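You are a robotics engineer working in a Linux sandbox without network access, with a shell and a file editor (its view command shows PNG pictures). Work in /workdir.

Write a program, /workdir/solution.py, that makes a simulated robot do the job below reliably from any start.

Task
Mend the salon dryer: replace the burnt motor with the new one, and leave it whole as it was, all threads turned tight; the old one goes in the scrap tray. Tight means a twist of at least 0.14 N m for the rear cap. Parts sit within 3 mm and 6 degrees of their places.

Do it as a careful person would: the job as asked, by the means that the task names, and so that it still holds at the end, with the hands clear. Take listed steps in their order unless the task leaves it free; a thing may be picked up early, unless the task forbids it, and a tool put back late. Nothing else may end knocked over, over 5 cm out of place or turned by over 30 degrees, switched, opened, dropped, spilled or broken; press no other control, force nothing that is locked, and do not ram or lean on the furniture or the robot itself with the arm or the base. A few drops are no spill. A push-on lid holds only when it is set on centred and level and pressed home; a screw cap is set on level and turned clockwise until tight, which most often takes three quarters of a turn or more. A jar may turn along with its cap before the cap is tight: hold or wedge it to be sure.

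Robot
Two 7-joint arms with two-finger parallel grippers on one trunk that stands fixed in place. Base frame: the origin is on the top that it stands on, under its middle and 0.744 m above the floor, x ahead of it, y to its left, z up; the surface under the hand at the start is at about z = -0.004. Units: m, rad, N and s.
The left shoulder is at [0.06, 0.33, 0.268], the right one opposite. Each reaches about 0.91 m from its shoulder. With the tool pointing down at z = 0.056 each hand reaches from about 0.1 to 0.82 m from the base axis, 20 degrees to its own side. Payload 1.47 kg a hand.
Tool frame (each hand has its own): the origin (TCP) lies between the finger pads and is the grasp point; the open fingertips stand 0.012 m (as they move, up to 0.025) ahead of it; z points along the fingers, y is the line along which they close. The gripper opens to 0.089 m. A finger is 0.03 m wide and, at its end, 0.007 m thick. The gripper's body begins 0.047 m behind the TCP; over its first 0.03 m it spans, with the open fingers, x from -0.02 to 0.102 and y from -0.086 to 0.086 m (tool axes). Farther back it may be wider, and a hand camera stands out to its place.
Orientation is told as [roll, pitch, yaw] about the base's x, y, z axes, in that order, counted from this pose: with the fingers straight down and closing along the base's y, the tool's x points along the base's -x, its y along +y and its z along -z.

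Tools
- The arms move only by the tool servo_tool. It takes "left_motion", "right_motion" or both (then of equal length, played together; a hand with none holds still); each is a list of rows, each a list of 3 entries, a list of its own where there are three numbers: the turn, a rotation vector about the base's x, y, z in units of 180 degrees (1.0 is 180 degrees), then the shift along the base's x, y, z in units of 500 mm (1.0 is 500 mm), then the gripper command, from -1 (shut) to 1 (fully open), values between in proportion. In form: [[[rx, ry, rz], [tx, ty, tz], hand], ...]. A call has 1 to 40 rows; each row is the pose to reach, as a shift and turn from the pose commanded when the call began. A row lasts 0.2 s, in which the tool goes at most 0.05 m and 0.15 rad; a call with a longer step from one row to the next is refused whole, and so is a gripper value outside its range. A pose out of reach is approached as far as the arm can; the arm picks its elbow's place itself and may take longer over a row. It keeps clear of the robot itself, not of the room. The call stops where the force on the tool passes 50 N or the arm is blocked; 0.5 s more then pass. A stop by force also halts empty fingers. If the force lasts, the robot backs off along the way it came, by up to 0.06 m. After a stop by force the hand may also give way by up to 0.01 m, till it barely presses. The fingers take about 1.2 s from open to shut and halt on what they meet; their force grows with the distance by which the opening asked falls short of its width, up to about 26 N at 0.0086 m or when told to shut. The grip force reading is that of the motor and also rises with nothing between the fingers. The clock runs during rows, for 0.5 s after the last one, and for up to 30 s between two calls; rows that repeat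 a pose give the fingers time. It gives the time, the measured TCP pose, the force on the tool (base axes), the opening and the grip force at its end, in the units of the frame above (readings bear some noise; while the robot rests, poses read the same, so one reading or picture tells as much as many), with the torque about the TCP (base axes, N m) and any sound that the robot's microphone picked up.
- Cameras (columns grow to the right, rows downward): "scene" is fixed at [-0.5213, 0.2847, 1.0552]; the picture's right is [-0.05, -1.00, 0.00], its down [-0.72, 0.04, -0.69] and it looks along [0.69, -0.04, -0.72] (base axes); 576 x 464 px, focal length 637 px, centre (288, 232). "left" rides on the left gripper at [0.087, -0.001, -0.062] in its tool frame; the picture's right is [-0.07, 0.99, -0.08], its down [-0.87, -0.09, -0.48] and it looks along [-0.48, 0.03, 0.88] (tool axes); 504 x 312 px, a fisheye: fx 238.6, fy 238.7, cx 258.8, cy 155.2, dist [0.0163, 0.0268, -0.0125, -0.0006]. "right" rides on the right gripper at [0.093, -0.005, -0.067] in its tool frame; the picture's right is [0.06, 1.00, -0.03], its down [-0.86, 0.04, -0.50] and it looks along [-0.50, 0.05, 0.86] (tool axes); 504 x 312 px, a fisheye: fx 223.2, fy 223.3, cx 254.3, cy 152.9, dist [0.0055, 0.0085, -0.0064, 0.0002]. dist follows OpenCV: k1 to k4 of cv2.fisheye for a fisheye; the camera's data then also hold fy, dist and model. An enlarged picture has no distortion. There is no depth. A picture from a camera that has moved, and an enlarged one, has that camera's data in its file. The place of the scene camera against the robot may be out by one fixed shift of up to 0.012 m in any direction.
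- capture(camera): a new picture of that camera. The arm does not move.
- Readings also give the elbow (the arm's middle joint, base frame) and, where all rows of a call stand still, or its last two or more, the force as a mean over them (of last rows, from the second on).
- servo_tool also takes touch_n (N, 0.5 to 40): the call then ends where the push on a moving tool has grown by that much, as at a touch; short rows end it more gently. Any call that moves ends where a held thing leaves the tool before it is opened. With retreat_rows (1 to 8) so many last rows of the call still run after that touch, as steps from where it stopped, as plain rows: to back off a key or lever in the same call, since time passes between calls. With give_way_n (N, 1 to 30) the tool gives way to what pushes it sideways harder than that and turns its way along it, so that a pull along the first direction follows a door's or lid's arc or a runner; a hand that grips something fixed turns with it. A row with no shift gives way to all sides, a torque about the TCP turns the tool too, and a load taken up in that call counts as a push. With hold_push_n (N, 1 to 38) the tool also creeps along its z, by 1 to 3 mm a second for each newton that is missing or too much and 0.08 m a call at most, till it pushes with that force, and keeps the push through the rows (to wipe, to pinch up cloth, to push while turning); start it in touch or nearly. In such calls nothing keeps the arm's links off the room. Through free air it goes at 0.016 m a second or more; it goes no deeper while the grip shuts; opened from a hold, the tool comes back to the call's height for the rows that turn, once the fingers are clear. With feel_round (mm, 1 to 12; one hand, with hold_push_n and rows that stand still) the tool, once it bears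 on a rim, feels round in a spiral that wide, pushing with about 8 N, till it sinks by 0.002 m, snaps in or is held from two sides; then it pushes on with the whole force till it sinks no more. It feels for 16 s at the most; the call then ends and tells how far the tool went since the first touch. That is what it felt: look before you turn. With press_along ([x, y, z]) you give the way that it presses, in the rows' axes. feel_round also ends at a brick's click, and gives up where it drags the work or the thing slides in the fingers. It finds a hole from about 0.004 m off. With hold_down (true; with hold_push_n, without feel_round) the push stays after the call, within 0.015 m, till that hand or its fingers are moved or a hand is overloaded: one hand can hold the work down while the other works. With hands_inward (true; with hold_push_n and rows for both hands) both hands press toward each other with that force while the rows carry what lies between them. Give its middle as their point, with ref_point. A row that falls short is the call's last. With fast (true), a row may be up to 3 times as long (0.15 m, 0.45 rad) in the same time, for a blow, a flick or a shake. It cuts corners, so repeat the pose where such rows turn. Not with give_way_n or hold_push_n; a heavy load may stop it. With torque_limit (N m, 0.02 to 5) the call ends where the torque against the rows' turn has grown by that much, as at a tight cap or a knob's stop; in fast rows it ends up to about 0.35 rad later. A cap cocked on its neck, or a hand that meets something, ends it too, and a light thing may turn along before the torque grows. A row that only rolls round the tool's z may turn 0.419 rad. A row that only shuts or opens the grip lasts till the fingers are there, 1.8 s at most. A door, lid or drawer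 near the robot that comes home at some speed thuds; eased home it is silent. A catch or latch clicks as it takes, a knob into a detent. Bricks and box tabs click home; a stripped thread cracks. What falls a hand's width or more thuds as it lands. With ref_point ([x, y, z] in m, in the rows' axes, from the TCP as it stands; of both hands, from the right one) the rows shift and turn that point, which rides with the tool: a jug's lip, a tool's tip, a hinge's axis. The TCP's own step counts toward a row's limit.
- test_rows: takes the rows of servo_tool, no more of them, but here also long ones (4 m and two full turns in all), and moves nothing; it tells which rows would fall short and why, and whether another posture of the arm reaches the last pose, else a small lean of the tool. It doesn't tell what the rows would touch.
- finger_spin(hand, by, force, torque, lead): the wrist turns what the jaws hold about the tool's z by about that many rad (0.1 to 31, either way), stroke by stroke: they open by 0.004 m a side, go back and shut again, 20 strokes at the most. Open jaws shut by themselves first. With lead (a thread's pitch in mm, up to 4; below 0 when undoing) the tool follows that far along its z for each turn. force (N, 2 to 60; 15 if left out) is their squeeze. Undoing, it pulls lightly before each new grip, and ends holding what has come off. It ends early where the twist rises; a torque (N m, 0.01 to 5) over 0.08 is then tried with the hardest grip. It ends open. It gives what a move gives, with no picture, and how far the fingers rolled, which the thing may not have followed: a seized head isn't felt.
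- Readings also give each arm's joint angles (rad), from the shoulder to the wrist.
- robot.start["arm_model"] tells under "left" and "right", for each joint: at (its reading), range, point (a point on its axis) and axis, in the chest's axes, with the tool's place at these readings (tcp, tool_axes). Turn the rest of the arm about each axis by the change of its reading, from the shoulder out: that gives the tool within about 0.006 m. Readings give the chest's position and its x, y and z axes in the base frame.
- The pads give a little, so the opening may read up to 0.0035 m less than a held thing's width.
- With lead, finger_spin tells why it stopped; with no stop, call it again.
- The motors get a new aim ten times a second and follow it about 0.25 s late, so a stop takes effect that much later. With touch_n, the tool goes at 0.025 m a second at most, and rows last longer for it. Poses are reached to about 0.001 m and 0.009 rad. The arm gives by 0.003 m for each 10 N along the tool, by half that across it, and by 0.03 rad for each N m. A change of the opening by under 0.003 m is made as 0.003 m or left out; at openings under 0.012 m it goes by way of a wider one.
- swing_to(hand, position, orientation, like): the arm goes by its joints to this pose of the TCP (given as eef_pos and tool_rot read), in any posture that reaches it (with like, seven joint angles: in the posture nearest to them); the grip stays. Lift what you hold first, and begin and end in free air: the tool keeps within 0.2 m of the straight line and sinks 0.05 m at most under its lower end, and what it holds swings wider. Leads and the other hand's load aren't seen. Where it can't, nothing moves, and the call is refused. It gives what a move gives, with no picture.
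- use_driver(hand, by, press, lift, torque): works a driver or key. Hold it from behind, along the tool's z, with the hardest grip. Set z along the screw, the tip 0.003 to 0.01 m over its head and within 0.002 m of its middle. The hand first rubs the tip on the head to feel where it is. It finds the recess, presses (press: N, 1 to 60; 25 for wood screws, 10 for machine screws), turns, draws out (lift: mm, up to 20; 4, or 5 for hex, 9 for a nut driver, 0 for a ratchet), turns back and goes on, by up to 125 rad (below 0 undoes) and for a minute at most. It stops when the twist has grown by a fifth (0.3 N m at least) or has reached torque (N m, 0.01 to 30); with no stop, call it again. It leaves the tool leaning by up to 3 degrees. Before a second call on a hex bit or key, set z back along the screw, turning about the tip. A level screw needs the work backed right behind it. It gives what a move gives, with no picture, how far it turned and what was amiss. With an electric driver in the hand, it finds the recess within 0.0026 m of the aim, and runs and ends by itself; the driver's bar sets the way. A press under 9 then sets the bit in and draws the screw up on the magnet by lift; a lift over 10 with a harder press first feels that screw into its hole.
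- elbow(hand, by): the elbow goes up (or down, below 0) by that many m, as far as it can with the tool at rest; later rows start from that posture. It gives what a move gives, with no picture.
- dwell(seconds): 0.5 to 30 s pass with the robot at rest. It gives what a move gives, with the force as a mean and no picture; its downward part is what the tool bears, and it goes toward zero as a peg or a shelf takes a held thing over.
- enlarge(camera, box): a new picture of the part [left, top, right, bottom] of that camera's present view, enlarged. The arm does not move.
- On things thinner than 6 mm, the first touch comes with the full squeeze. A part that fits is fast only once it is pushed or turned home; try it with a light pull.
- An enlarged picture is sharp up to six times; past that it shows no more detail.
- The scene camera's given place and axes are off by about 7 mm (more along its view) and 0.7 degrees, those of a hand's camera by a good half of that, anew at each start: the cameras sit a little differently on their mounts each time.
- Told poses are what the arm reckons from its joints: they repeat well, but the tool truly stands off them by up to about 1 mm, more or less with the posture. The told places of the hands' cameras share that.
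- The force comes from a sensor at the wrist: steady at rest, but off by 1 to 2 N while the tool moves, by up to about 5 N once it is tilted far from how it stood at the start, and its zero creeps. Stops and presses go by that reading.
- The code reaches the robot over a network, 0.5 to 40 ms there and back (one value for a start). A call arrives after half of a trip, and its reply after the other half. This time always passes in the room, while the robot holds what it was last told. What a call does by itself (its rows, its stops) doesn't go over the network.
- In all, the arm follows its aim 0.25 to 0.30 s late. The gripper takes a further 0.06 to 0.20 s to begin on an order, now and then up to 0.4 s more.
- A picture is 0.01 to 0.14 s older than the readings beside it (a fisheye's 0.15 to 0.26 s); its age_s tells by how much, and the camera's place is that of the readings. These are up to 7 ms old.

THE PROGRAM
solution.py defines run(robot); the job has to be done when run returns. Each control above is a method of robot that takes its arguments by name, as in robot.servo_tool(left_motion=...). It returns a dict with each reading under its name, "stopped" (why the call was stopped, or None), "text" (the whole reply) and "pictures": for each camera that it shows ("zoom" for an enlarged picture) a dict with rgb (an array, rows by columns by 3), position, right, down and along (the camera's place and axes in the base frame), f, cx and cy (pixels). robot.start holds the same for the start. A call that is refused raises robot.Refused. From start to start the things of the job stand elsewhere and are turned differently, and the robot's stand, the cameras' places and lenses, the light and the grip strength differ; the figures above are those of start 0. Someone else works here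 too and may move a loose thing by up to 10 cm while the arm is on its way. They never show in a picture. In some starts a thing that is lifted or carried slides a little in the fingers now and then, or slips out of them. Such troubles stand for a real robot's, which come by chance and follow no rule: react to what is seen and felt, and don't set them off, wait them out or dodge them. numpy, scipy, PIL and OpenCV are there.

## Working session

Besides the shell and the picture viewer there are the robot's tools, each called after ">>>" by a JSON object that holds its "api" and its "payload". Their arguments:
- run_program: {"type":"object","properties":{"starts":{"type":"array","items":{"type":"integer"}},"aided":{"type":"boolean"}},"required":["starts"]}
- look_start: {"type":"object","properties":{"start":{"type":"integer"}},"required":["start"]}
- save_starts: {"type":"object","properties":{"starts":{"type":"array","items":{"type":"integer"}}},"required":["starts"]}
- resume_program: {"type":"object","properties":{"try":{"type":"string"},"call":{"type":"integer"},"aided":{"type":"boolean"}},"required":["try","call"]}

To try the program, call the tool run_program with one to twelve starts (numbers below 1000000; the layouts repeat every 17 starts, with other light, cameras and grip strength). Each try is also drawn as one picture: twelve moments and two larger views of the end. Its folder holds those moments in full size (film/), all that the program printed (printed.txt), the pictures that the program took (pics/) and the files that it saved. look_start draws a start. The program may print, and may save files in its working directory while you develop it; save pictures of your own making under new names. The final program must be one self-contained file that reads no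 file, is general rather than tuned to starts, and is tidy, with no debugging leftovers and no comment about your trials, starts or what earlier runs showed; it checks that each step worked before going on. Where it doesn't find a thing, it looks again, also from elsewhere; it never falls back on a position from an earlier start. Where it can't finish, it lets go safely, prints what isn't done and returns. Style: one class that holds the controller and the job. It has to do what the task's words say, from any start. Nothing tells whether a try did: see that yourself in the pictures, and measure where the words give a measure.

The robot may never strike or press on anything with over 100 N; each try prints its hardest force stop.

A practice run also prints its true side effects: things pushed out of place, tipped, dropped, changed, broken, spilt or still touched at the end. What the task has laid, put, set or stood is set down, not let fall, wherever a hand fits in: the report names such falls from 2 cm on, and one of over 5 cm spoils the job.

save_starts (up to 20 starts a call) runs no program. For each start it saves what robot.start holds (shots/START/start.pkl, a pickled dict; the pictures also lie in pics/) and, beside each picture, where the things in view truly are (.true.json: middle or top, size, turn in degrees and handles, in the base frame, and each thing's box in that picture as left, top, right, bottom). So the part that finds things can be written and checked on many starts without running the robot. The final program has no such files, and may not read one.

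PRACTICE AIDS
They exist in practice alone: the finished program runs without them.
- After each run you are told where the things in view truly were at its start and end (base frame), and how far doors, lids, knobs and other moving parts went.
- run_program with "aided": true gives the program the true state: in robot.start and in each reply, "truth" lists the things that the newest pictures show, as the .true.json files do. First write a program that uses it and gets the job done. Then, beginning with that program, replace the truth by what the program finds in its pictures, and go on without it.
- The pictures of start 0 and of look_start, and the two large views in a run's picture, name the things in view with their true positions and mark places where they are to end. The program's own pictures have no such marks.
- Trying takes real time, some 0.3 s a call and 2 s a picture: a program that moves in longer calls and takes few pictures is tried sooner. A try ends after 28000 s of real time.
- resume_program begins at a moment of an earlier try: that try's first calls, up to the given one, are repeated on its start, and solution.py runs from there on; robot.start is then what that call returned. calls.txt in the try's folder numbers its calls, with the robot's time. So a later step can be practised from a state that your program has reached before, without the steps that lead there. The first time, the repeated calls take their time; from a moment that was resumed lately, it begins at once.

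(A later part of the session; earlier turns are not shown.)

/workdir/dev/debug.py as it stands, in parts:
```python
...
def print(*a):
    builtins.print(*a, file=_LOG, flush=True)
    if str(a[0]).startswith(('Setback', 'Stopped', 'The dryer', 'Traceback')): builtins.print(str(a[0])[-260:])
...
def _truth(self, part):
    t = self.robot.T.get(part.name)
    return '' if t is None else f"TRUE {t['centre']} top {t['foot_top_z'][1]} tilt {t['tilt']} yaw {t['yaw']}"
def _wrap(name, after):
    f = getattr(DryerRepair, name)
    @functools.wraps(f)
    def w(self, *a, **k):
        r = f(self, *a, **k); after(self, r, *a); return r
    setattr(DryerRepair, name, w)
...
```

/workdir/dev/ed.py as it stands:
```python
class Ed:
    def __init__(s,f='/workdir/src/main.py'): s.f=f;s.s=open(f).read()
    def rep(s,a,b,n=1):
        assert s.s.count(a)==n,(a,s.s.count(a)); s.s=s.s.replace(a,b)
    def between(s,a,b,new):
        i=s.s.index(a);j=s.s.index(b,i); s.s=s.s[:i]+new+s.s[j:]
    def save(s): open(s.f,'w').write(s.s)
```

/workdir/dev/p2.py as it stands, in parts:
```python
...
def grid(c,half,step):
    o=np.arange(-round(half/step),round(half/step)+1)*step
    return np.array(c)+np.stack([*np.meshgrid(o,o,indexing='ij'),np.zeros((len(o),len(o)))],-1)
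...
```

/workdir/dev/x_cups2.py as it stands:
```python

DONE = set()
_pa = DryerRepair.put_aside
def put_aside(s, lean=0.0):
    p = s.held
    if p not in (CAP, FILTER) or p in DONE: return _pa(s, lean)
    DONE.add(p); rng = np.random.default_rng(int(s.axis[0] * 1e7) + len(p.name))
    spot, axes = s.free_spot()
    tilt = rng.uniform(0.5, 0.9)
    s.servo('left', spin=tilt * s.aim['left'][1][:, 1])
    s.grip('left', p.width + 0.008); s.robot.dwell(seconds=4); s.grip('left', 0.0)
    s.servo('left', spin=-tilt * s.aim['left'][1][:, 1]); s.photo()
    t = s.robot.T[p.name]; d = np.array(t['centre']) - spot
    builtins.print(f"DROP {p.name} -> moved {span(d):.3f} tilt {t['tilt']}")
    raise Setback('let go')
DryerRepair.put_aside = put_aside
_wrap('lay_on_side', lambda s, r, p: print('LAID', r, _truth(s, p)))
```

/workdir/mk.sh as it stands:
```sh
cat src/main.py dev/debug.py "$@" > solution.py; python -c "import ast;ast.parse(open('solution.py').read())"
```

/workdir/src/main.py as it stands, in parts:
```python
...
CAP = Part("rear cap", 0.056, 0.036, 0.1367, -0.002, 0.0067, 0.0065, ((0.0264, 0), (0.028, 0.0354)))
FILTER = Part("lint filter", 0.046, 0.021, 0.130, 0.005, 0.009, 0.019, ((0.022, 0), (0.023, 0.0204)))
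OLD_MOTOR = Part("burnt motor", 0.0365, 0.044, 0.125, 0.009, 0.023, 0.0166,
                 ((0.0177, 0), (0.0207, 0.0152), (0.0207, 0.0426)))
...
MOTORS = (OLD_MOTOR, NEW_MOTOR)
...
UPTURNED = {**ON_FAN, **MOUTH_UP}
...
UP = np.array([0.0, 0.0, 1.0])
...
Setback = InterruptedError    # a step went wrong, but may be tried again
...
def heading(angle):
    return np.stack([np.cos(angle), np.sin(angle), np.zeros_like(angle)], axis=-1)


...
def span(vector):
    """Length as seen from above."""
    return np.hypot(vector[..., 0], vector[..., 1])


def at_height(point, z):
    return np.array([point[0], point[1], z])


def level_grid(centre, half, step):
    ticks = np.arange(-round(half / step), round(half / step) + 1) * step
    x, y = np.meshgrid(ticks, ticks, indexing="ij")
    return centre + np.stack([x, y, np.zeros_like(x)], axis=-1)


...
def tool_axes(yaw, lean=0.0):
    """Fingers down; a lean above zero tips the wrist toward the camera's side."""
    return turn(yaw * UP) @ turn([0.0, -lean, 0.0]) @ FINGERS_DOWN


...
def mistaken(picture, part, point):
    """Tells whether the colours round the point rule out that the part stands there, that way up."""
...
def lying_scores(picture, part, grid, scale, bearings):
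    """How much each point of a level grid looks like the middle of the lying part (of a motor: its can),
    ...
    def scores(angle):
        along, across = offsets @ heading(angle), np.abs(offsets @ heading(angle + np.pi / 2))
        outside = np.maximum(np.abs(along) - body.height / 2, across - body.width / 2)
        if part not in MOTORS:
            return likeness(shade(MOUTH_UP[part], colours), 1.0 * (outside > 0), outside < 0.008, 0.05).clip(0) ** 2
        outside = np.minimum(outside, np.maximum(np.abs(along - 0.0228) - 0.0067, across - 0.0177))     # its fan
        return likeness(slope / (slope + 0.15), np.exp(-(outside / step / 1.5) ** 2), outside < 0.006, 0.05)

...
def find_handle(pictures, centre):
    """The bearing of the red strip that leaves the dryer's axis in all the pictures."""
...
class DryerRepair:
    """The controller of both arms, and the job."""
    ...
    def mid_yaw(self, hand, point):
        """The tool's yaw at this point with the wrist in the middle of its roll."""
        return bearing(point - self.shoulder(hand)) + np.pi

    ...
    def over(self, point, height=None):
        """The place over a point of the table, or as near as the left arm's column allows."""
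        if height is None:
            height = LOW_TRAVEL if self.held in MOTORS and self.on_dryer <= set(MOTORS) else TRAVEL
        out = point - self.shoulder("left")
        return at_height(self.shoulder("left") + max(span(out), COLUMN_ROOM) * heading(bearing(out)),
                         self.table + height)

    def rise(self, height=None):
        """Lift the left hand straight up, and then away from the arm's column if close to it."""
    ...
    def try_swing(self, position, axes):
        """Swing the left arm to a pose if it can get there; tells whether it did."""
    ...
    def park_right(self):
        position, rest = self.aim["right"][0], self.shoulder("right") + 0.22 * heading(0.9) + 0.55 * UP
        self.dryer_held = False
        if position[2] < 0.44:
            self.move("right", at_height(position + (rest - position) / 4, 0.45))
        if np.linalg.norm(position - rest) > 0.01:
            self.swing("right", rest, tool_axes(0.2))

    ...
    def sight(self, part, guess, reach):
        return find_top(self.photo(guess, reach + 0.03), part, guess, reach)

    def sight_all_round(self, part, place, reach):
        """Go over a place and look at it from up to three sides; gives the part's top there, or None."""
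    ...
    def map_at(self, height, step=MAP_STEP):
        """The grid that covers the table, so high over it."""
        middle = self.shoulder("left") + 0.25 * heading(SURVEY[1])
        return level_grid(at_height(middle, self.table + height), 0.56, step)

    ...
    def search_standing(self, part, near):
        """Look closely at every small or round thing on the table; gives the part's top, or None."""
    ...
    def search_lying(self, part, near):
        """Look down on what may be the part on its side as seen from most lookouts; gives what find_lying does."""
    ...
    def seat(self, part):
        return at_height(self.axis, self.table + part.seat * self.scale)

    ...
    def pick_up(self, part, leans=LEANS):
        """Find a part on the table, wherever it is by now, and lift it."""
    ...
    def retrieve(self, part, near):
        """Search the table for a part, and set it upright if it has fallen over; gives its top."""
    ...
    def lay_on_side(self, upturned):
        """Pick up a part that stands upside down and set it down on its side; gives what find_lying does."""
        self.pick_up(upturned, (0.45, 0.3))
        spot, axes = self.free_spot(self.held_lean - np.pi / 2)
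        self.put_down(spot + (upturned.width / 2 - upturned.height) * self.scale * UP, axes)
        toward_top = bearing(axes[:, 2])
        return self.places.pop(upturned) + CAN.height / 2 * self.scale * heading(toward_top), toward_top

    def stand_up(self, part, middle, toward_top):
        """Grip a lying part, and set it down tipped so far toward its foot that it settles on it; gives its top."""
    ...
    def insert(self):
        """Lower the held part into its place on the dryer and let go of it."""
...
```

```bash
cd /workdir && python - <<'EOF'
import sys; sys.path.insert(0,'dev')
from ed import Ed
e=Ed()
e.between('    turned_round = scores[','def find_handle(','''    turned_round = scores[way - len(bearings) // 2].max()
    if part in MOTORS:
        found = scores.max() > max(0.47, turned_round + 0.06) and not mistaken(picture, part, grid[row, column])
    else:
        found = scores.max() > 0.56
    return (grid[row, column], bearings[way]) if found else None


''')
e.save()
EOF
cat >> dev/x_cups2.py <<'EOF'
_fl = find_lying
def find_lying(pic, part, guess, scale):
    g = level_grid(guess, 0.07, 0.001)
    print('LOOKDOWN', part.name, guess, (lying_scores(pic, part, g, scale, np.arange(30) * np.pi / 30) * (span(g - guess) < 0.026)).max())
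    return _fl(pic, part, guess, scale)
ATTEMPTS = 4
EOF
rm -rf runs/059*/pics runs/0[0-2]*/pics runs/0[0-2]*/pics.pkl; sh mk.sh dev/x_cups2.py
```

```text
(no output)
```

>>> {"api": "run_program", "payload": {"starts": [153,155,156,158,161,164], "aided": true}}

```text
start 153: the program ran to its end; ended at 2635 s after 3223 calls; force stops 0; side effects: none; picture: runs/060_start153/film.png
truly, at the start (base frame, m): new motor middle [0.321, 0.059, 0.018], turned -73.0 degrees; lint filter middle [0.247, 0.111, 0.117], turned -133.0 degrees; rear cap middle [0.247, 0.111, 0.116], turned -46.0 degrees; scrap top [0.235, 0.308, 0.0], turned -78.0 degrees; leaflet middle [0.495, 0.006, 0.139], turned -134.0 degrees; salon dryer middle [0.192, 0.053, 0.054], turned -133.0 degrees; scrap tray middle [0.235, 0.308, 0.009], turned -78.0 degrees
truly, at the end (base frame, m): lint filter middle [0.246, 0.11, 0.118], turned -154.0 degrees; rear cap middle [0.522, 0.319, 0.025], turned -38.0 degrees; burnt motor middle [0.247, 0.305, 0.022], turned 162.0 degrees; scrap top [0.235, 0.308, 0.0], turned -78.0 degrees; leaflet middle [0.495, 0.006, 0.139], turned -134.0 degrees; scrap tray middle [0.235, 0.308, 0.009], turned -78.0 degrees
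DROP rear cap -> moved 0.211 tilt 90
Setback: let go
DROP lint filter -> moved 0.067 tilt 180
Setback: let go
Setback: stopped (left hand): the held thing left the tool; the commanded pose is now the measured one
Setback: the rear cap is not where it was seen
Setback: the rear cap is not where it was seen
Setback: the rear cap is not where it was seen
Setback: the rear cap is not where it was seen
Stopped: the rear cap is not where it was seen. Not done: screw the rear cap tight; look over the work.

start 155: the program ran to its end; ended at 1052 s after 816 calls; force stops 0; side effects: none; picture: runs/060_start155/film.png
truly, at the start (base frame, m): new motor middle [0.233, 0.208, 0.02], turned -109.0 degrees; lint filter middle [0.322, 0.18, 0.12], turned -93.0 degrees; rear cap middle [0.322, 0.18, 0.118], turned -93.0 degrees; scrap top [0.24, 0.346, 0.001], turned -43.0 degrees; leaflet middle [0.56, 0.103, 0.133], turned -102.0 degrees; salon dryer middle [0.317, 0.099, 0.055], turned -93.0 degrees; scrap tray middle [0.24, 0.346, 0.011], turned -43.0 degrees
truly, at the end (base frame, m): lint filter middle [0.323, 0.179, 0.12], turned -126.0 degrees; rear cap middle [0.323, 0.179, 0.118], turned 33.0 degrees; burnt motor middle [0.249, 0.343, 0.024], turned -176.0 degrees; scrap top [0.239, 0.346, 0.001], turned -43.0 degrees; salon dryer middle [0.317, 0.099, 0.055], turned -94.0 degrees; leaflet middle [0.56, 0.103, 0.133], turned -102.0 degrees; scrap tray middle [0.239, 0.346, 0.011], turned -43.0 degrees
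DROP rear cap -> moved 0.083 tilt 180
Setback: let go
DROP lint filter -> moved 0.059 tilt 180
Setback: let go
The dryer is mended.

start 156: the program ran to its end; ended at 940 s after 663 calls; force stops 0; side effects: none; picture: runs/060_start156/film.png
truly, at the start (base frame, m): new motor middle [0.226, 0.195, 0.014], turned 29.0 degrees; lint filter middle [0.356, 0.145, 0.109], turned -128.0 degrees; rear cap middle [0.356, 0.145, 0.108], turned -10.0 degrees; scrap top [0.274, 0.311, -0.003], turned -120.0 degrees; leaflet middle [0.514, -0.002, 0.131], turned -139.0 degrees; salon dryer middle [0.309, 0.085, 0.048], turned -128.0 degrees; scrap tray middle [0.274, 0.311, 0.005], turned -120.0 degrees
truly, at the end (base frame, m): lint filter middle [0.356, 0.144, 0.109], turned 18.0 degrees; rear cap middle [0.356, 0.144, 0.107], turned 82.0 degrees; burnt motor middle [0.279, 0.313, 0.018], turned -70.0 degrees; scrap top [0.274, 0.311, -0.003], turned -120.0 degrees; salon dryer middle [0.308, 0.085, 0.048], turned -129.0 degrees; leaflet middle [0.514, -0.002, 0.131], turned -139.0 degrees; scrap tray middle [0.274, 0.311, 0.005], turned -120.0 degrees
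DROP rear cap -> moved 0.161 tilt 180
Setback: let go
DROP lint filter -> moved 0.060 tilt 180
Setback: let go
The dryer is mended.

start 158: the program ran to its end; ended at 1008 s after 713 calls; force stops 0; side effects: none; picture: runs/060_start158/film.png
truly, at the start (base frame, m): new motor middle [0.076, 0.135, 0.017], turned -68.0 degrees; lint filter middle [0.292, 0.141, 0.117], turned -130.0 degrees; rear cap middle [0.292, 0.141, 0.116], turned -12.0 degrees; scrap top [0.272, 0.315, -0.001], turned -123.0 degrees; leaflet middle [0.474, 0.039, 0.133], turned -143.0 degrees; salon dryer middle [0.24, 0.08, 0.053], turned -130.0 degrees; scrap tray middle [0.272, 0.315, 0.008], turned -123.0 degrees
truly, at the end (base frame, m): lint filter middle [0.292, 0.139, 0.117], turned 68.0 degrees; rear cap middle [0.292, 0.14, 0.115], turned 27.0 degrees; burnt motor middle [0.28, 0.312, 0.021], turned -72.0 degrees; scrap top [0.268, 0.317, -0.001], turned -124.0 degrees; salon dryer middle [0.24, 0.079, 0.053], turned -131.0 degrees; leaflet middle [0.474, 0.039, 0.133], turned -143.0 degrees; scrap tray middle [0.268, 0.317, 0.008], turned -124.0 degrees
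DROP rear cap -> moved 0.024 tilt 176
Setback: let go
DROP lint filter -> moved 0.227 tilt 0
Setback: let go
The dryer is mended.

start 161: the program ran to its end; ended at 666 s after 396 calls; force stops 0; side effects: none; picture: runs/060_start161/film.png
truly, at the start (base frame, m): new motor middle [0.197, 0.164, 0.017], turned -65.0 degrees; lint filter middle [0.314, 0.082, 0.111], turned -133.0 degrees; rear cap middle [0.314, 0.082, 0.11], turned -133.0 degrees; scrap top [0.389, 0.249, 0.0], turned -116.0 degrees; leaflet middle [0.541, -0.043, 0.133], turned -124.0 degrees; salon dryer middle [0.262, 0.027, 0.051], turned -133.0 degrees; scrap tray middle [0.389, 0.249, 0.009], turned -116.0 degrees
truly, at the end (base frame, m): lint filter middle [0.314, 0.081, 0.112], turned -84.0 degrees; rear cap middle [0.314, 0.081, 0.11], turned 160.0 degrees; burnt motor middle [0.386, 0.248, 0.022], turned 180.0 degrees; scrap top [0.389, 0.249, 0.0], turned -116.0 degrees; salon dryer middle [0.261, 0.027, 0.051], turned -134.0 degrees; leaflet middle [0.541, -0.043, 0.133], turned -124.0 degrees; scrap tray middle [0.389, 0.249, 0.009], turned -116.0 degrees
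DROP rear cap -> moved 0.017 tilt 0
Setback: let go
Setback: the left hand fell short
The dryer is mended.

start 164: the program ran to its end; ended at 829 s after 599 calls; force stops 0; side effects: none; picture: runs/060_start164/film.png
truly, at the start (base frame, m): new motor middle [0.383, 0.164, 0.021], turned -89.0 degrees; lint filter middle [0.323, 0.078, 0.121], turned -141.0 degrees; rear cap middle [0.323, 0.078, 0.121], turned 27.0 degrees; scrap top [0.335, 0.241, 0.002], turned -141.0 degrees; salon dryer middle [0.26, 0.027, 0.056], turned -141.0 degrees; scrap tray middle [0.335, 0.241, 0.011], turned -141.0 degrees; leaflet middle [0.571, -0.074, 0.142], turned -140.0 degrees
truly, at the end (base frame, m): lint filter middle [0.323, 0.077, 0.121], turned -131.0 degrees; rear cap middle [0.323, 0.077, 0.119], turned 103.0 degrees; burnt motor middle [0.336, 0.243, 0.025], turned 164.0 degrees; scrap top [0.335, 0.241, 0.002], turned -141.0 degrees; salon dryer middle [0.259, 0.027, 0.056], turned -142.0 degrees; scrap tray middle [0.335, 0.241, 0.011], turned -141.0 degrees; leaflet middle [0.571, -0.074, 0.142], turned -140.0 degrees
DROP rear cap -> moved 0.056 tilt 0
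Setback: let go
DROP lint filter -> moved 0.174 tilt 49
Setback: let go
The dryer is mended.
```

```bash
cd /workdir && grep -n -E "Setback|LOOKDOWN|LYING|LAID|STOOD|PICKED|SIGHT rear cap.*-> \[|left the tool" runs/060_start153/log.txt | cut -c1-190 | head -40; grep -n -A12 "PICKED" runs/060_start155/log.txt | grep -A12 "0.45\b\|0.3 \[" | grep -E "PICKED|put_down|LAID|open" | cut -c1-170
```

```text
8:SIGHT rear cap [0.2428 0.1083 0.1367] -> [0.2461 0.1106 0.1367] TRUE [0.247, 0.111, 0.116] top 0.135 tilt 0 yaw -46.0
59:Setback: let go
114:Setback: let go
175:PICKED new motor [-0.0004 -0.      0.0091] 0.0 [0.3214 0.0591 0.1752] TRUE [0.321, 0.059, 0.152] top 0.175 tilt 0 yaw -73.0
300:LYING None TRUE [0.308, 0.173, 0.006] top 0.017 tilt 180 yaw -5.0
315:PICKED lint filter [0.0023 0.     0.0084] 0.3 [0.3085 0.1735 0.2076] TRUE [0.308, 0.173, 0.196] top 0.207 tilt 180 yaw -5.0
317:  465 574.5 l swing<try_swing<reach_for p[405.5 199.7 215.1] r[0.005, -0.25, -2.653] F[-0.6, -0.5, 0.4] Tz0.01 g0.0175 heard: thud stopped (left hand): the held thing left the tool; the 
318:Setback: stopped (left hand): the held thing left the tool; the commanded pose is now the measured one
405:LOOKDOWN lint filter [0.2428 0.3043 0.0196] 0.17986438
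406:LYING None TRUE [0.345, 0.177, 0.006] top 0.017 tilt 180 yaw -17.0
430:PICKED lint filter [0.0024 0.     0.0081] 0.3 [0.3445 0.1763 0.2083] TRUE [0.345, 0.177, 0.197] top 0.208 tilt 180 yaw -16.0
439:LAID (array([0.3732, 0.2592, 0.0196]), -1.9791034052466256) TRUE [0.377, 0.262, 0.019] top 0.052 tilt 90 yaw 157.0
455:STOOD [0.3948 0.1883 0.0176] TRUE [0.394, 0.193, 0.006] top 0.017 tilt 0 yaw 145.0
470:PICKED lint filter [-0.     -0.      0.0051] 0.0 [0.3941 0.1928 0.2111] TRUE [0.394, 0.193, 0.2] top 0.21 tilt 0 yaw 145.0
492:SIGHT rear cap [0.5148 0.3043 0.0328] -> [0.5076 0.3001 0.0328] TRUE [0.522, 0.319, 0.025] top 0.064 tilt 90 yaw -38.0
560:SIGHT rear cap [-0.0412  0.2563  0.0328] -> [-0.0364  0.2623  0.0328] TRUE [0.522, 0.319, 0.025] top 0.064 tilt 90 yaw -38.0
610:SIGHT rear cap [0.5108 0.2963 0.0328] -> [0.5063 0.2999 0.0328] TRUE [0.522, 0.319, 0.025] top 0.064 tilt 90 yaw -38.0
686:SIGHT rear cap [0.5148 0.2963 0.0328] -> [0.5063 0.3    0.0328] TRUE [0.522, 0.319, 0.025] top 0.064 tilt 90 yaw -38.0
762:SIGHT rear cap [0.5148 0.2963 0.0328] -> [0.5065 0.2999 0.0328] TRUE [0.522, 0.319, 0.025] top 0.064 tilt 90 yaw -38.0
774:Setback: the rear cap is not where it was seen
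812:SIGHT rear cap [0.5108 0.2963 0.0328] -> [0.5065 0.3    0.0328] TRUE [0.522, 0.319, 0.025] top 0.064 tilt 90 yaw -38.0
888:SIGHT rear cap [0.5148 0.3003 0.0328] -> [0.507  0.3001 0.0328] TRUE [0.522, 0.319, 0.025] top 0.064 tilt 90 yaw -38.0
948:SIGHT rear cap [-0.0092  0.4243  0.0328] -> [-0.0054  0.4263  0.0328] TRUE [0.522, 0.319, 0.025] top 0.064 tilt 90 yaw -38.0
1028:SIGHT rear cap [0.5108 0.2963 0.0328] -> [0.5065 0.2999 0.0328] TRUE [0.522, 0.319, 0.025] top 0.064 tilt 90 yaw -38.0
1104:SIGHT rear cap [0.5148 0.3003 0.0328] -> [0.5065 0.2998 0.0328] TRUE [0.522, 0.319, 0.025] top 0.064 tilt 90 yaw -38.0
1116:Setback: the rear cap is not where it was seen
1154:SIGHT rear cap [0.5108 0.2963 0.0328] -> [0.5061 0.2999 0.0328] TRUE [0.522, 0.319, 0.025] top 0.064 tilt 90 yaw -38.0
1230:SIGHT rear cap [0.5108 0.2963 0.0328] -> [0.5062 0.2996 0.0328] TRUE [0.522, 0.319, 0.025] top 0.064 tilt 90 yaw -38.0
1306:SIGHT rear cap [0.5108 0.2963 0.0328] -> [0.5065 0.3    0.0328] TRUE [0.522, 0.319, 0.025] top 0.064 tilt 90 yaw -38.0
1382:SIGHT rear cap [0.5108 0.2963 0.0328] -> [0.5066 0.2997 0.0328] TRUE [0.522, 0.319, 0.025] top 0.064 tilt 90 yaw -38.0
1458:SIGHT rear cap [0.5108 0.3003 0.0328] -> [0.5062 0.3    0.0328] TRUE [0.522, 0.319, 0.025] top 0.064 tilt 90 yaw -38.0
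1470:Setback: the rear cap is not where it was seen
1507:SIGHT rear cap [0.5108 0.3003 0.0328] -> [0.5062 0.2997 0.0328] TRUE [0.522, 0.319, 0.025] top 0.064 tilt 90 yaw -38.0
1576:SIGHT rear cap [-0.0412  0.2603  0.0328] -> [-0.0374  0.2636  0.0328] TRUE [0.522, 0.319, 0.025] top 0.064 tilt 90 yaw -38.0
1626:SIGHT rear cap [0.5148 0.2963 0.0328] -> [0.5061 0.2997 0.0328] TRUE [0.522, 0.319, 0.025] top 0.064 tilt 90 yaw -38.0
1702:SIGHT rear cap [0.5108 0.2963 0.0328] -> [0.5062 0.3001 0.0328] TRUE [0.522, 0.319, 0.025] top 0.064 tilt 90 yaw -38.0
1778:SIGHT rear cap [0.5108 0.2963 0.0328] -> [0.5062 0.3001 0.0328] TRUE [0.522, 0.319, 0.025] top 0.064 tilt 90 yaw -38.0
1790:Setback: the rear cap is not where it was seen
193:PICKED new motor [0.0039 0.     0.0124] 0.3 [0.2162 0.2218 0.1724] TRUE [0.216, 0.222, 0.15] top 0.172 tilt 0 yaw -110.0
200-  246 415.4 l grip<open_round<insert p[322.9 179.6 137.9] r[0.0, -0.3, -1.641] F[0.0, -0.1, -0.3] Tz0.01 g0.0536
201-   open new motor TRUE [0.323, 0.179, 0.102] top 0.125 tilt 0 yaw 45.0
311:PICKED lint filter [0.0032 0.     0.0079] 0.3 [0.3693 0.3089 0.2084] TRUE [0.37, 0.309, 0.198] top 0.208 tilt 180 yaw -10.0
315-  457 601.3 l move_clear<put_down<lay_on_side p[448.  380.7  45.5] r[-0.003, 1.272, 1.451] F[0.0, -0.5, -0.6] Tz-0.02 g0.0472
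316-  458 604.3 l lower<put_down<lay_on_side p[448.5 381.1  25.1] r[0.0, 1.269, 1.452] F[0.0, -1.0, -0.1] Tz-0.01 g0.0472 TOUCH
317-  459 605.5 l grip<open_round<put_down p[447.7 380.6  25.1] r[0.0, 1.269, 1.452] F[-0.2, -0.5, -0.4] Tz0.0 g0.0633
318-   open lint filter TRUE [0.443, 0.363, 0.021] top 0.051 tilt 90 yaw 173.0
319-  460 607.2 l rise<put_down<lay_on_side p[447.5 380.3 218.1] r[0.002, 1.269, 1.454] F[-0.1, -0.5, -0.5] Tz-0.02 g0.0633
320-LAID (array([0.4452, 0.3581, 0.0209]), -1.6911485346088844) TRUE [0.443, 0.363, 0.021] top 0.051 tilt 90 yaw 173.0
321-   open lint filter TRUE [0.443, 0.363, 0.021] top 0.051 tilt 90 yaw 173.0
453:PICKED rear cap [ 0.0004 -0.      0.002 ] 0.3 [0.3155 0.2937 0.2156] TRUE [0.315, 0.294, 0.197] top 0.215 tilt 180 yaw -104.0
457-  675 828.9 l move_clear<put_down<lay_on_side p[446.1 370.2  51.3] r[-0.007, 1.272, 2.232] F[-0.1, -0.9, 0.1] Tz0.1 g0.0572
458-  676 832.4 l lower<put_down<lay_on_side p[445.3 369.5  27.4] r[-0.006, 1.271, 2.234] F[-0.4, -1.4, 0.9] Tz0.13 g0.0572 TOUCH
459-  677 833.3 l grip<open_round<put_down p[445.3 369.5  27.3] r[-0.006, 1.271, 2.234] F[0.2, -1.1, 0.4] Tz0.1 g0.0736
460-   open rear cap TRUE [0.458, 0.353, 0.026] top 0.062 tilt 90 yaw -142.0
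461-  678 834.9 l rise<put_down<lay_on_side p[445.1 369.7 217.4] r[-0.006, 1.269, 2.236] F[0.1, -0.9, 0.4] Tz0.06 g0.0736
462-LAID (array([0.4558, 0.3571, 0.026 ]), -0.9013776750202638) TRUE [0.458, 0.353, 0.026] top 0.062 tilt 90 yaw -142.0
463-   open rear cap TRUE [0.458, 0.353, 0.026] top 0.062 tilt 90 yaw -142.0
```

```bash
cd /workdir && python - <<'EOF'
import sys; sys.path.insert(0,'dev')
from ed import Ed
e=Ed()
e.between('    def sight_all_round(','    def map_at(','''    def sightings(self, part, place, reach):
        """Go over a place and look at it from three sides in turn; yields the part's top whenever it shows."""
        self.rise()
        for roll in (0.0, 1.5, -1.5):
            if self.try_swing(self.over(place), tool_axes(self.mid_yaw("left", place) + roll)):
                top = self.sight(part, place, reach)
                if top is not None:
                    yield top

    def stands_upright(self, part, place):
        """The top of a fallen cap or filter may show too, but not in one place from all sides."""
        if part not in (CAP, FILTER):
            return True
        tops = list(self.sightings(part, place, 0.04))
        return len(tops) > 1 and span(np.ptp(tops, axis=0)) < 0.007

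''')
e.rep('''                top = self.sight(part, guess, 0.06)
                if top is not None:
''','''                top = self.sight(part, guess, 0.06)
                if top is not None and self.stands_upright(part, top):
''')
e.between('    def retrieve(','    def lay_on_side(','''    def retrieve(self, part, near):
        """Search the table for a part, and set it upright if it has fallen over; gives its top."""
        top = self.search_standing(part, near)
        if top is not None:
            return top
        if part in UPTURNED.values():
            raise Setback(f"the {part.name} is not to be found on the table")
        lying = self.search_lying(part, near)
        if lying:
            top = self.stand_up(part, *lying)
            if self.stands_upright(part, top):
                return top
        return self.stand_up(part, *self.lay_on_side(UPTURNED[part]))

''')
e.rep("if self.sight_all_round(part, self.seat(part), 0.008) is None:","if next(self.sightings(part, self.seat(part), 0.008), None) is None:")
e.rep("top = self.sight_all_round(OLD_MOTOR, self.places[OLD_MOTOR], 0.05)","top = next(self.sightings(OLD_MOTOR, self.places[OLD_MOTOR], 0.05), None)")
e.save()
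EOF
grep -n sight_all src/main.py; rm -rf runs/060*/pics; sed -i 's/tilt = rng.uniform(0.5, 0.9)/tilt = rng.uniform(1.2, 1.4)/; s/^    s.servo(.left., spin=tilt \* s.aim\[.left.\]\[1\]\[:, 1\])/    spot, axes = s.free_spot(-tilt); s.move_clear("left", spot + 0.06 * UP, axes)/; s/^    s.servo(.left., spin=-tilt.*/    s.rise(); s.go_to_lookout(-0.35); s.photo()/; /^    spot, axes = s.free_spot()$/d; s/ATTEMPTS = 4/ATTEMPTS = 3/' dev/x_cups2.py; cat dev/x_cups2.py; sh mk.sh dev/x_cups2.py
```

```text
DONE = set()
_pa = DryerRepair.put_aside
def put_aside(s, lean=0.0):
    p = s.held
    if p not in (CAP, FILTER) or p in DONE: return _pa(s, lean)
    DONE.add(p); rng = np.random.default_rng(int(s.axis[0] * 1e7) + len(p.name))
    tilt = rng.uniform(1.2, 1.4)
    spot, axes = s.free_spot(-tilt); s.move_clear("left", spot + 0.06 * UP, axes)
    s.grip('left', p.width + 0.008); s.robot.dwell(seconds=4); s.grip('left', 0.0)
    s.rise(); s.go_to_lookout(-0.35); s.photo()
    t = s.robot.T[p.name]; d = np.array(t['centre']) - spot
    builtins.print(f"DROP {p.name} -> moved {span(d):.3f} tilt {t['tilt']}")
    raise Setback('let go')
DryerRepair.put_aside = put_aside
_wrap('lay_on_side', lambda s, r, p: print('LAID', r, _truth(s, p)))
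_fl = find_lying
def find_lying(pic, part, guess, scale):
    g = level_grid(guess, 0.07, 0.001)
    print('LOOKDOWN', part.name, guess, (lying_scores(pic, part, g, scale, np.arange(30) * np.pi / 30) * (span(g - guess) < 0.026)).max())
    return _fl(pic, part, guess, scale)
ATTEMPTS = 3
```

>>> {"api": "run_program", "payload": {"starts": [153,154,157,159,160,162], "aided": true}}

```text
start 153: the program ran to its end; ended at 1178 s after 940 calls; force stops 0; side effects: none; picture: runs/061_start153/film.png
truly, at the start (base frame, m): new motor middle [0.321, 0.059, 0.018], turned -73.0 degrees; lint filter middle [0.247, 0.111, 0.117], turned -133.0 degrees; rear cap middle [0.247, 0.111, 0.116], turned -46.0 degrees; scrap top [0.235, 0.308, 0.0], turned -78.0 degrees; leaflet middle [0.495, 0.006, 0.139], turned -134.0 degrees; salon dryer middle [0.192, 0.053, 0.054], turned -133.0 degrees; scrap tray middle [0.235, 0.308, 0.009], turned -78.0 degrees
truly, at the end (base frame, m): lint filter middle [0.247, 0.11, 0.118], turned -100.0 degrees; rear cap middle [0.247, 0.111, 0.116], turned -59.0 degrees; burnt motor middle [0.247, 0.305, 0.022], turned -148.0 degrees; scrap top [0.235, 0.308, 0.0], turned -78.0 degrees; salon dryer middle [0.191, 0.053, 0.054], turned -134.0 degrees; leaflet middle [0.495, 0.006, 0.139], turned -134.0 degrees; scrap tray middle [0.235, 0.308, 0.009], turned -78.0 degrees
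Setback: stopped in row 2 (left hand): the held thing left the tool; the commanded pose is now the measured one
DROP lint filter -> moved 0.050 tilt 180
Setback: let go
The dryer is mended.

start 154: the program ran to its end; ended at 1176 s after 898 calls; force stops 0; side effects: none; picture: runs/061_start154/film.png
truly, at the start (base frame, m): new motor middle [0.106, 0.205, 0.018], turned 12.0 degrees; lint filter middle [0.313, 0.251, 0.113], turned -86.0 degrees; rear cap middle [0.313, 0.251, 0.112], turned 6.0 degrees; scrap top [0.192, 0.321, 0.001], turned -82.0 degrees; salon dryer middle [0.318, 0.174, 0.052], turned -86.0 degrees; leaflet middle [0.551, 0.165, 0.13], turned -97.0 degrees; scrap tray middle [0.192, 0.321, 0.008], turned -82.0 degrees
truly, at the end (base frame, m): lint filter middle [0.314, 0.25, 0.113], turned -92.0 degrees; rear cap middle [0.314, 0.25, 0.111], turned -169.0 degrees; burnt motor middle [0.204, 0.309, 0.022], turned -127.0 degrees; scrap top [0.192, 0.321, 0.001], turned -82.0 degrees; salon dryer middle [0.318, 0.174, 0.052], turned -87.0 degrees; leaflet middle [0.551, 0.165, 0.13], turned -97.0 degrees; scrap tray middle [0.192, 0.321, 0.008], turned -82.0 degrees
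DROP rear cap -> moved 0.015 tilt 74
Setback: let go
DROP lint filter -> moved 0.253 tilt 0
Setback: let go
The dryer is mended.

start 157: the program ran to its end; ended at 1242 s after 955 calls; force stops 0; side effects: none; picture: runs/061_start157/film.png
truly, at the start (base frame, m): new motor middle [0.186, 0.085, 0.014], turned 172.0 degrees; lint filter middle [0.347, 0.214, 0.111], turned -90.0 degrees; rear cap middle [0.347, 0.214, 0.11], turned 43.0 degrees; scrap top [0.241, 0.384, -0.005], turned -119.0 degrees; salon dryer middle [0.347, 0.135, 0.048], turned -90.0 degrees; leaflet middle [0.601, 0.088, 0.13], turned -94.0 degrees; scrap tray middle [0.241, 0.384, 0.003], turned -119.0 degrees
truly, at the end (base frame, m): lint filter middle [0.348, 0.214, 0.111], turned 30.0 degrees; rear cap middle [0.348, 0.214, 0.109], turned 95.0 degrees; burnt motor middle [0.242, 0.379, 0.017], turned -109.0 degrees; scrap top [0.241, 0.384, -0.005], turned -119.0 degrees; salon dryer middle [0.347, 0.135, 0.048], turned -91.0 degrees; leaflet middle [0.601, 0.088, 0.13], turned -94.0 degrees; scrap tray middle [0.241, 0.384, 0.003], turned -119.0 degrees
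DROP rear cap -> moved 0.018 tilt 70
Setback: let go
DROP lint filter -> moved 0.242 tilt 0
Setback: let go
The dryer is mended.

start 159: the program ran to its end; ended at 933 s after 656 calls; force stops 0; side effects: none; picture: runs/061_start159/film.png
truly, at the start (base frame, m): new motor middle [0.036, 0.107, 0.012], turned 162.0 degrees; lint filter middle [0.323, 0.16, 0.107], turned -129.0 degrees; rear cap middle [0.323, 0.16, 0.106], turned -129.0 degrees; scrap top [0.267, 0.302, -0.005], turned -119.0 degrees; leaflet middle [0.454, -0.052, 0.128], turned -109.0 degrees; salon dryer middle [0.275, 0.101, 0.046], turned -129.0 degrees; scrap tray middle [0.267, 0.302, 0.004], turned -119.0 degrees
truly, at the end (base frame, m): lint filter middle [0.324, 0.16, 0.107], turned -129.0 degrees; rear cap middle [0.324, 0.16, 0.106], turned 86.0 degrees; burnt motor middle [0.263, 0.302, 0.016], turned -141.0 degrees; scrap top [0.267, 0.302, -0.005], turned -119.0 degrees; salon dryer middle [0.275, 0.101, 0.046], turned -130.0 degrees; leaflet middle [0.454, -0.052, 0.128], turned -109.0 degrees; scrap tray middle [0.267, 0.302, 0.004], turned -119.0 degrees
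DROP rear cap -> moved 0.047 tilt 180
Setback: let go
Setback: the left hand met something
The dryer is mended.

start 160: the program ran to its end; ended at 1234 s after 979 calls; force stops 0; side effects: none; picture: runs/061_start160/film.png
truly, at the start (base frame, m): new motor middle [0.327, 0.182, 0.016], turned 70.0 degrees; lint filter middle [0.291, 0.073, 0.117], turned -132.0 degrees; rear cap middle [0.291, 0.073, 0.116], turned 36.0 degrees; scrap top [0.442, 0.25, -0.002], turned -133.0 degrees; leaflet middle [0.507, -0.036, 0.13], turned -139.0 degrees; salon dryer middle [0.237, 0.013, 0.052], turned -132.0 degrees; scrap tray middle [0.442, 0.25, 0.006], turned -133.0 degrees
truly, at the end (base frame, m): lint filter middle [0.291, 0.072, 0.117], turned -115.0 degrees; rear cap middle [0.291, 0.073, 0.115], turned 114.0 degrees; burnt motor middle [0.441, 0.251, 0.02], turned 170.0 degrees; scrap top [0.442, 0.25, -0.002], turned -133.0 degrees; salon dryer middle [0.237, 0.013, 0.052], turned -132.0 degrees; leaflet middle [0.507, -0.036, 0.13], turned -139.0 degrees; scrap tray middle [0.442, 0.25, 0.006], turned -133.0 degrees
Setback: stopped in row 3 (left hand): the held thing left the tool; the commanded pose is now the measured one
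DROP lint filter -> moved 0.058 tilt 180
Setback: let go
The dryer is mended.

start 162: the program ran to its end; ended at 1160 s after 892 calls; force stops 0; side effects: none; picture: runs/061_start162/film.png
truly, at the start (base frame, m): new motor middle [0.115, -0.006, 0.019], turned -85.0 degrees; lint filter middle [0.313, 0.145, 0.12], turned -96.0 degrees; rear cap middle [0.313, 0.145, 0.118], turned -96.0 degrees; scrap top [0.296, 0.278, 0.001], turned -126.0 degrees; salon dryer middle [0.304, 0.064, 0.055], turned -96.0 degrees; leaflet middle [0.574, 0.199, 0.126], turned -113.0 degrees; scrap tray middle [0.296, 0.278, 0.009], turned -126.0 degrees
truly, at the end (base frame, m): lint filter middle [0.313, 0.144, 0.12], turned -35.0 degrees; rear cap middle [0.313, 0.145, 0.118], turned 14.0 degrees; burnt motor middle [0.299, 0.278, 0.023], turned -169.0 degrees; scrap top [0.296, 0.278, 0.001], turned -126.0 degrees; salon dryer middle [0.304, 0.064, 0.055], turned -97.0 degrees; scrap tray middle [0.296, 0.278, 0.009], turned -126.0 degrees; leaflet middle [0.574, 0.199, 0.126], turned -113.0 degrees
Setback: stopped in row 3 (left hand): the held thing left the tool; the commanded pose is now the measured one
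DROP lint filter -> moved 0.032 tilt 180
Setback: let go
The dryer is mended.
```

```bash
cd /workdir && for s in 153 160 162; do grep -B9 -m1 "left the tool" runs/061_start$s/log.txt | cut -c1-190; echo; done; grep -B4 -m1 "met some" runs/061_start159/log.txt | cut -c1-190; grep -h -E "LOOKDOWN|LYING \(|STOOD" runs/061*/log.txt | cut -c1-170
```

```text
  67 121.3 l unscrew_cap<take_off<remove p[246.9 110.8 144.5] r[0.003, 0.0, -1.607] F[-0.2, 0.0, -0.4] Tz0.0 g0.0569
  68 125.4 l draw_up<take_off<remove p[246.8 110.4 180.1] r[0.003, 0.0, -1.607] F[-0.1, 0.0, -0.4] Tz0.0 g0.0564
  69 126.2 l rise<draw_up<take_off p[246.4 111.6 216.1] r[0.002, 0.0, -1.606] F[0.0, 0.0, -0.6] Tz0.0 g0.0564
  71 129.5 l carry<reach_for<free_spot p[370.9 172.3 216.4] r[0.002, 0.002, -1.209] F[0.0, 0.1, -0.2] Tz-0.01 g0.0564
  72 134.4 l swing<try_swing<reach_for p[370.7 172.6 215.7] r[0.002, -0.002, 1.075] F[0.0, 0.0, -0.2] Tz0.0 g0.0564
REACH [0.3708 0.1723 0.0212] [-1.6    -1.3357]
  76 142.4 l move_clear<put_aside<remove p[370.7 171.8  56.1] r[-0.004, 1.333, 1.07] F[-0.1, 0.2, -0.1] Tz0.01 g0.0564
  77 143.6 l grip<put_aside<remove p[370.7 172.3  56.1] r[-0.004, 1.333, 1.07] F[0.0, 0.4, 0.5] Tz0.01 g0.0643
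  79 149.9 l grip<put_aside<remove p[371.3 172.2  57.3] r[-0.014, 1.33, 1.059] F[0.5, 0.7, 3.4] Tz0.02 g0.0401
  80 150.8 l rise<put_aside<remove p[370.3 172.6 115.8] r[0.007, 1.332, 1.08] F[-0.5, 0.3, -0.1] Tz0.06 g0.0053 stopped in row 2 (left hand): the held thing left the tool; the commanded pose

  68 123.6 l unscrew_cap<take_off<remove p[290.7  72.8 144.7] r[0.0, 0.002, -1.579] F[-0.1, -0.1, -0.6] Tz0.01 g0.0572
  69 127.7 l draw_up<take_off<remove p[290.7  73.1 179.5] r[0.0, 0.002, -1.579] F[-0.3, -0.1, -0.1] Tz0.01 g0.0572
  70 128.4 l rise<draw_up<take_off p[290.6  73.2 214. ] r[0.0, 0.003, -1.579] F[-0.3, -0.4, -0.5] Tz0.01 g0.0572
  72 133.4 l carry<reach_for<free_spot p[299.4 292.8 214.3] r[0.0, 0.0, -0.896] F[-0.1, -0.1, -0.3] Tz0.01 g0.0572
  73 138.4 l swing<try_swing<reach_for p[298.4 292.4 214.3] r[0.002, 0.003, 1.389] F[-0.2, 0.4, -0.1] Tz0.01 g0.0572
REACH [0.2989 0.2923 0.0194] [-1.6    -1.3157]
  77 146.4 l move_clear<put_aside<remove p[299.3 292.7  54.5] r[-0.01, 1.316, 1.377] F[-0.3, 0.0, -0.5] Tz0.05 g0.0572
  78 147.9 l grip<put_aside<remove p[299.5 293.7  55.1] r[-0.012, 1.311, 1.377] F[0.1, 1.4, 2.4] Tz0.02 g0.064
  80 154.8 l grip<put_aside<remove p[295.5 289.4  61. ] r[0.014, 1.309, 1.403] F[-9.1, -2.5, 25.9] Tz0.2 g0.0004
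  81 155.8 l rise<put_aside<remove p[298.3 292.  145.6] r[0.004, 1.314, 1.388] F[-0.4, -0.2, -0.6] Tz0.07 g0.0 stopped in row 3 (left hand): the held thing left the tool; the commanded pose 

  67 123.3 l unscrew_cap<take_off<remove p[313.4 145.5 146.2] r[0.002, 0.0, -1.372] F[-0.1, 0.0, -0.1] Tz0.0 g0.058
  68 127.5 l draw_up<take_off<remove p[313.9 144.7 182. ] r[0.002, 0.0, -1.372] F[-0.2, 0.2, 0.1] Tz-0.01 g0.058
  69 128.2 l rise<draw_up<take_off p[313.5 145.5 217. ] r[0.002, 0.0, -1.37] F[0.4, 0.0, 0.2] Tz-0.01 g0.058
  71 133.5 l carry<reach_for<free_spot p[430.7 348.6 217.4] r[-0.002, -0.001, -0.696] F[0.5, -0.1, 0.1] Tz-0.01 g0.058
  72 138.2 l swing<try_swing<reach_for p[431.  347.9 216.7] r[0.0, 0.003, 1.991] F[0.1, 0.1, 0.3] Tz0.0 g0.058
REACH [0.4307 0.3482 0.0221] [-1.2   -1.354]
  76 146.2 l move_clear<put_aside<remove p[431.1 348.7  57.2] r[0.004, 1.353, 1.992] F[0.1, 0.3, 0.4] Tz-0.05 g0.058
  77 147.3 l grip<put_aside<remove p[430.6 348.6  57.3] r[0.002, 1.349, 1.991] F[-0.2, 0.8, 1.2] Tz-0.04 g0.064
  79 153.5 l grip<put_aside<remove p[429.6 344.8  61.4] r[0.0, 1.354, 1.988] F[-6.3, -4.1, 15.2] Tz0.07 g0.0016
  80 154.4 l rise<put_aside<remove p[430.5 347.2 130.4] r[-0.001, 1.353, 1.988] F[0.2, 0.0, 1.0] Tz-0.05 g0.0 stopped in row 3 (left hand): the held thing left the tool; the commanded pose i

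  137 253.1 l carry<reach_for<free_spot p[522.4 244.1 210.7] r[-0.002, 0.002, 1.958] F[0.3, -0.4, -0.3] Tz0.0 g0.0448
  138 254.4 l swing<try_swing<reach_for p[522.1 244.1 211.1] r[-0.002, 0.002, 2.356] F[0.2, -0.5, -0.3] Tz0.0 g0.0448
REACH [0.5228 0.2443 0.0165] [-0.6    -1.3201]
  142 262.7 l move_clear<put_aside<remove p[522.7 244.4  55.4] r[-0.016, 1.285, 2.342] F[0.6, 0.2, 0.7] Tz-0.1 g0.0448 TOUCH
Setback: the left hand met something
LOOKDOWN lint filter [0.2428 0.3003 0.0196] 0.17922208
STOOD [0.3788 0.3363 0.0175] TRUE [0.378, 0.36, 0.006] top 0.017 tilt 0 yaw -141.0
LOOKDOWN rear cap [0.2468 0.3003 0.0246] 0.38506925
LOOKDOWN rear cap [0.4068 0.2243 0.0246] 0.2521805
STOOD [0.3788 0.3363 0.0328] TRUE [0.372, 0.366, 0.014] top 0.032 tilt 0 yaw 60.0
STOOD [0.4588 0.4562 0.0172] TRUE [0.313, 0.25, 0.113] top 0.123 tilt 0 yaw -86.0
LOOKDOWN rear cap [0.2028 0.3082 0.024 ] 0.3662578
LOOKDOWN rear cap [0.3628 0.4162 0.024 ] 0.26615345
STOOD [0.4588 0.4562 0.0318] TRUE [0.454, 0.458, 0.014] top 0.032 tilt 0 yaw 38.0
LOOKDOWN lint filter [0.2348 0.3803 0.0149] 0.26231435
STOOD [0.5108 0.3923 0.0129] TRUE [0.347, 0.214, 0.111] top 0.121 tilt 0 yaw -90.0
LOOKDOWN rear cap [0.2388 0.3763 0.0199] 0.39118207
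LOOKDOWN rear cap [0.4068 0.4003 0.0199] 0.262989
STOOD [0.5108 0.3923 0.0279] TRUE [0.491, 0.381, 0.009] top 0.027 tilt 0 yaw 134.0
LOOKDOWN rear cap [0.2628 0.3003 0.0186] 0.3970292
LOOKDOWN rear cap [0.4188 0.2963 0.0186] 0.25129294
STOOD [0.5228 0.2443 0.0264] TRUE [0.502, 0.26, 0.008] top 0.025 tilt 0 yaw -145.0
STOOD [0.3709 0.3803 0.016 ] TRUE [0.362, 0.402, 0.005] top 0.015 tilt 0 yaw -149.0
LOOKDOWN rear cap [0.2749 0.3363 0.0232] 0.25693637
LOOKDOWN rear cap [0.4349 0.2563 0.0232] 0.3817435
STOOD [0.3709 0.3803 0.0314] TRUE [0.356, 0.39, 0.012] top 0.031 tilt 0 yaw 6.0
LOOKDOWN lint filter [0.2987 0.2762 0.0205] 0.2540934
STOOD [0.3467 0.4242 0.0185] TRUE [0.331, 0.439, 0.008] top 0.018 tilt 0 yaw -97.0
LOOKDOWN rear cap [0.2987 0.2762 0.0256] 0.38933906
LOOKDOWN rear cap [0.4147 0.3762 0.0256] 0.30731103
STOOD [0.3467 0.4242 0.0338] TRUE [0.332, 0.455, 0.015] top 0.034 tilt 0 yaw -138.0
```

```bash
cd /workdir && python - <<'EOF'
import sys; sys.path.insert(0,'dev')
from ed import Ed
e=Ed()
e.rep("self.pick_up(upturned, (0.45, 0.3))","self.pick_up(upturned, leans=(0.45,))")
e.save()
EOF
cp src/main.py src/v12.py; rm -rf runs/061*/pics; cat > dev/x_lay.py <<'EOF'

DONE = set()
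_pa = DryerRepair.put_aside
def put_aside(s, lean=0.0):
    p = s.held; _pa(s, lean)
    if p in (CAP, FILTER) and p not in DONE:
        DONE.add(p); s.park_right(); c, _ = s.lay_on_side(p); s.free &= span(s.map - c) > 0.035
DryerRepair.put_aside = put_aside
_pit = DryerRepair.put_in_tray
def put_in_tray(s):
    global TIP_UP
    if 'm' in DONE: return _pit(s)
    DONE.add('m'); s.put_aside(); s.park_right(); c, b = s.lay_on_side(OLD_MOTOR)
    c = at_height(c + 0.016 * heading(b), s.table + 0.0207)
    keep, TIP_UP = TIP_UP, 1.5
    rf = s.reach_for; pd = s.put_down
    s.reach_for = lambda t, g, leans, *a: rf(t, g, (0.35,) if len(leans) > 1 else leans, *a)
    s.put_down = lambda spot, axes: pd(spot + 0.016 * UP, axes)
    try: s.stand_up(OLD_MOTOR, c, b)
    finally: TIP_UP = keep; del s.reach_for, s.put_down
    raise Setback('flipped on purpose')
DryerRepair.put_in_tray = put_in_tray
_wrap('lay_on_side', lambda s, r, p: print('LAID', r, _truth(s, p)))
_fl = find_lying
def find_lying(pic, part, guess, scale):
    g = level_grid(guess, 0.07, 0.001)
    print('LOOKDOWN', part.name, guess, (lying_scores(pic, part, g, scale, np.arange(60) * np.pi / 30) * (span(g - guess) < 0.026)).max())
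    return _fl(pic, part, guess, scale)
ATTEMPTS = 4
EOF
sh mk.sh dev/x_lay.py
```

```text
(no output)
```

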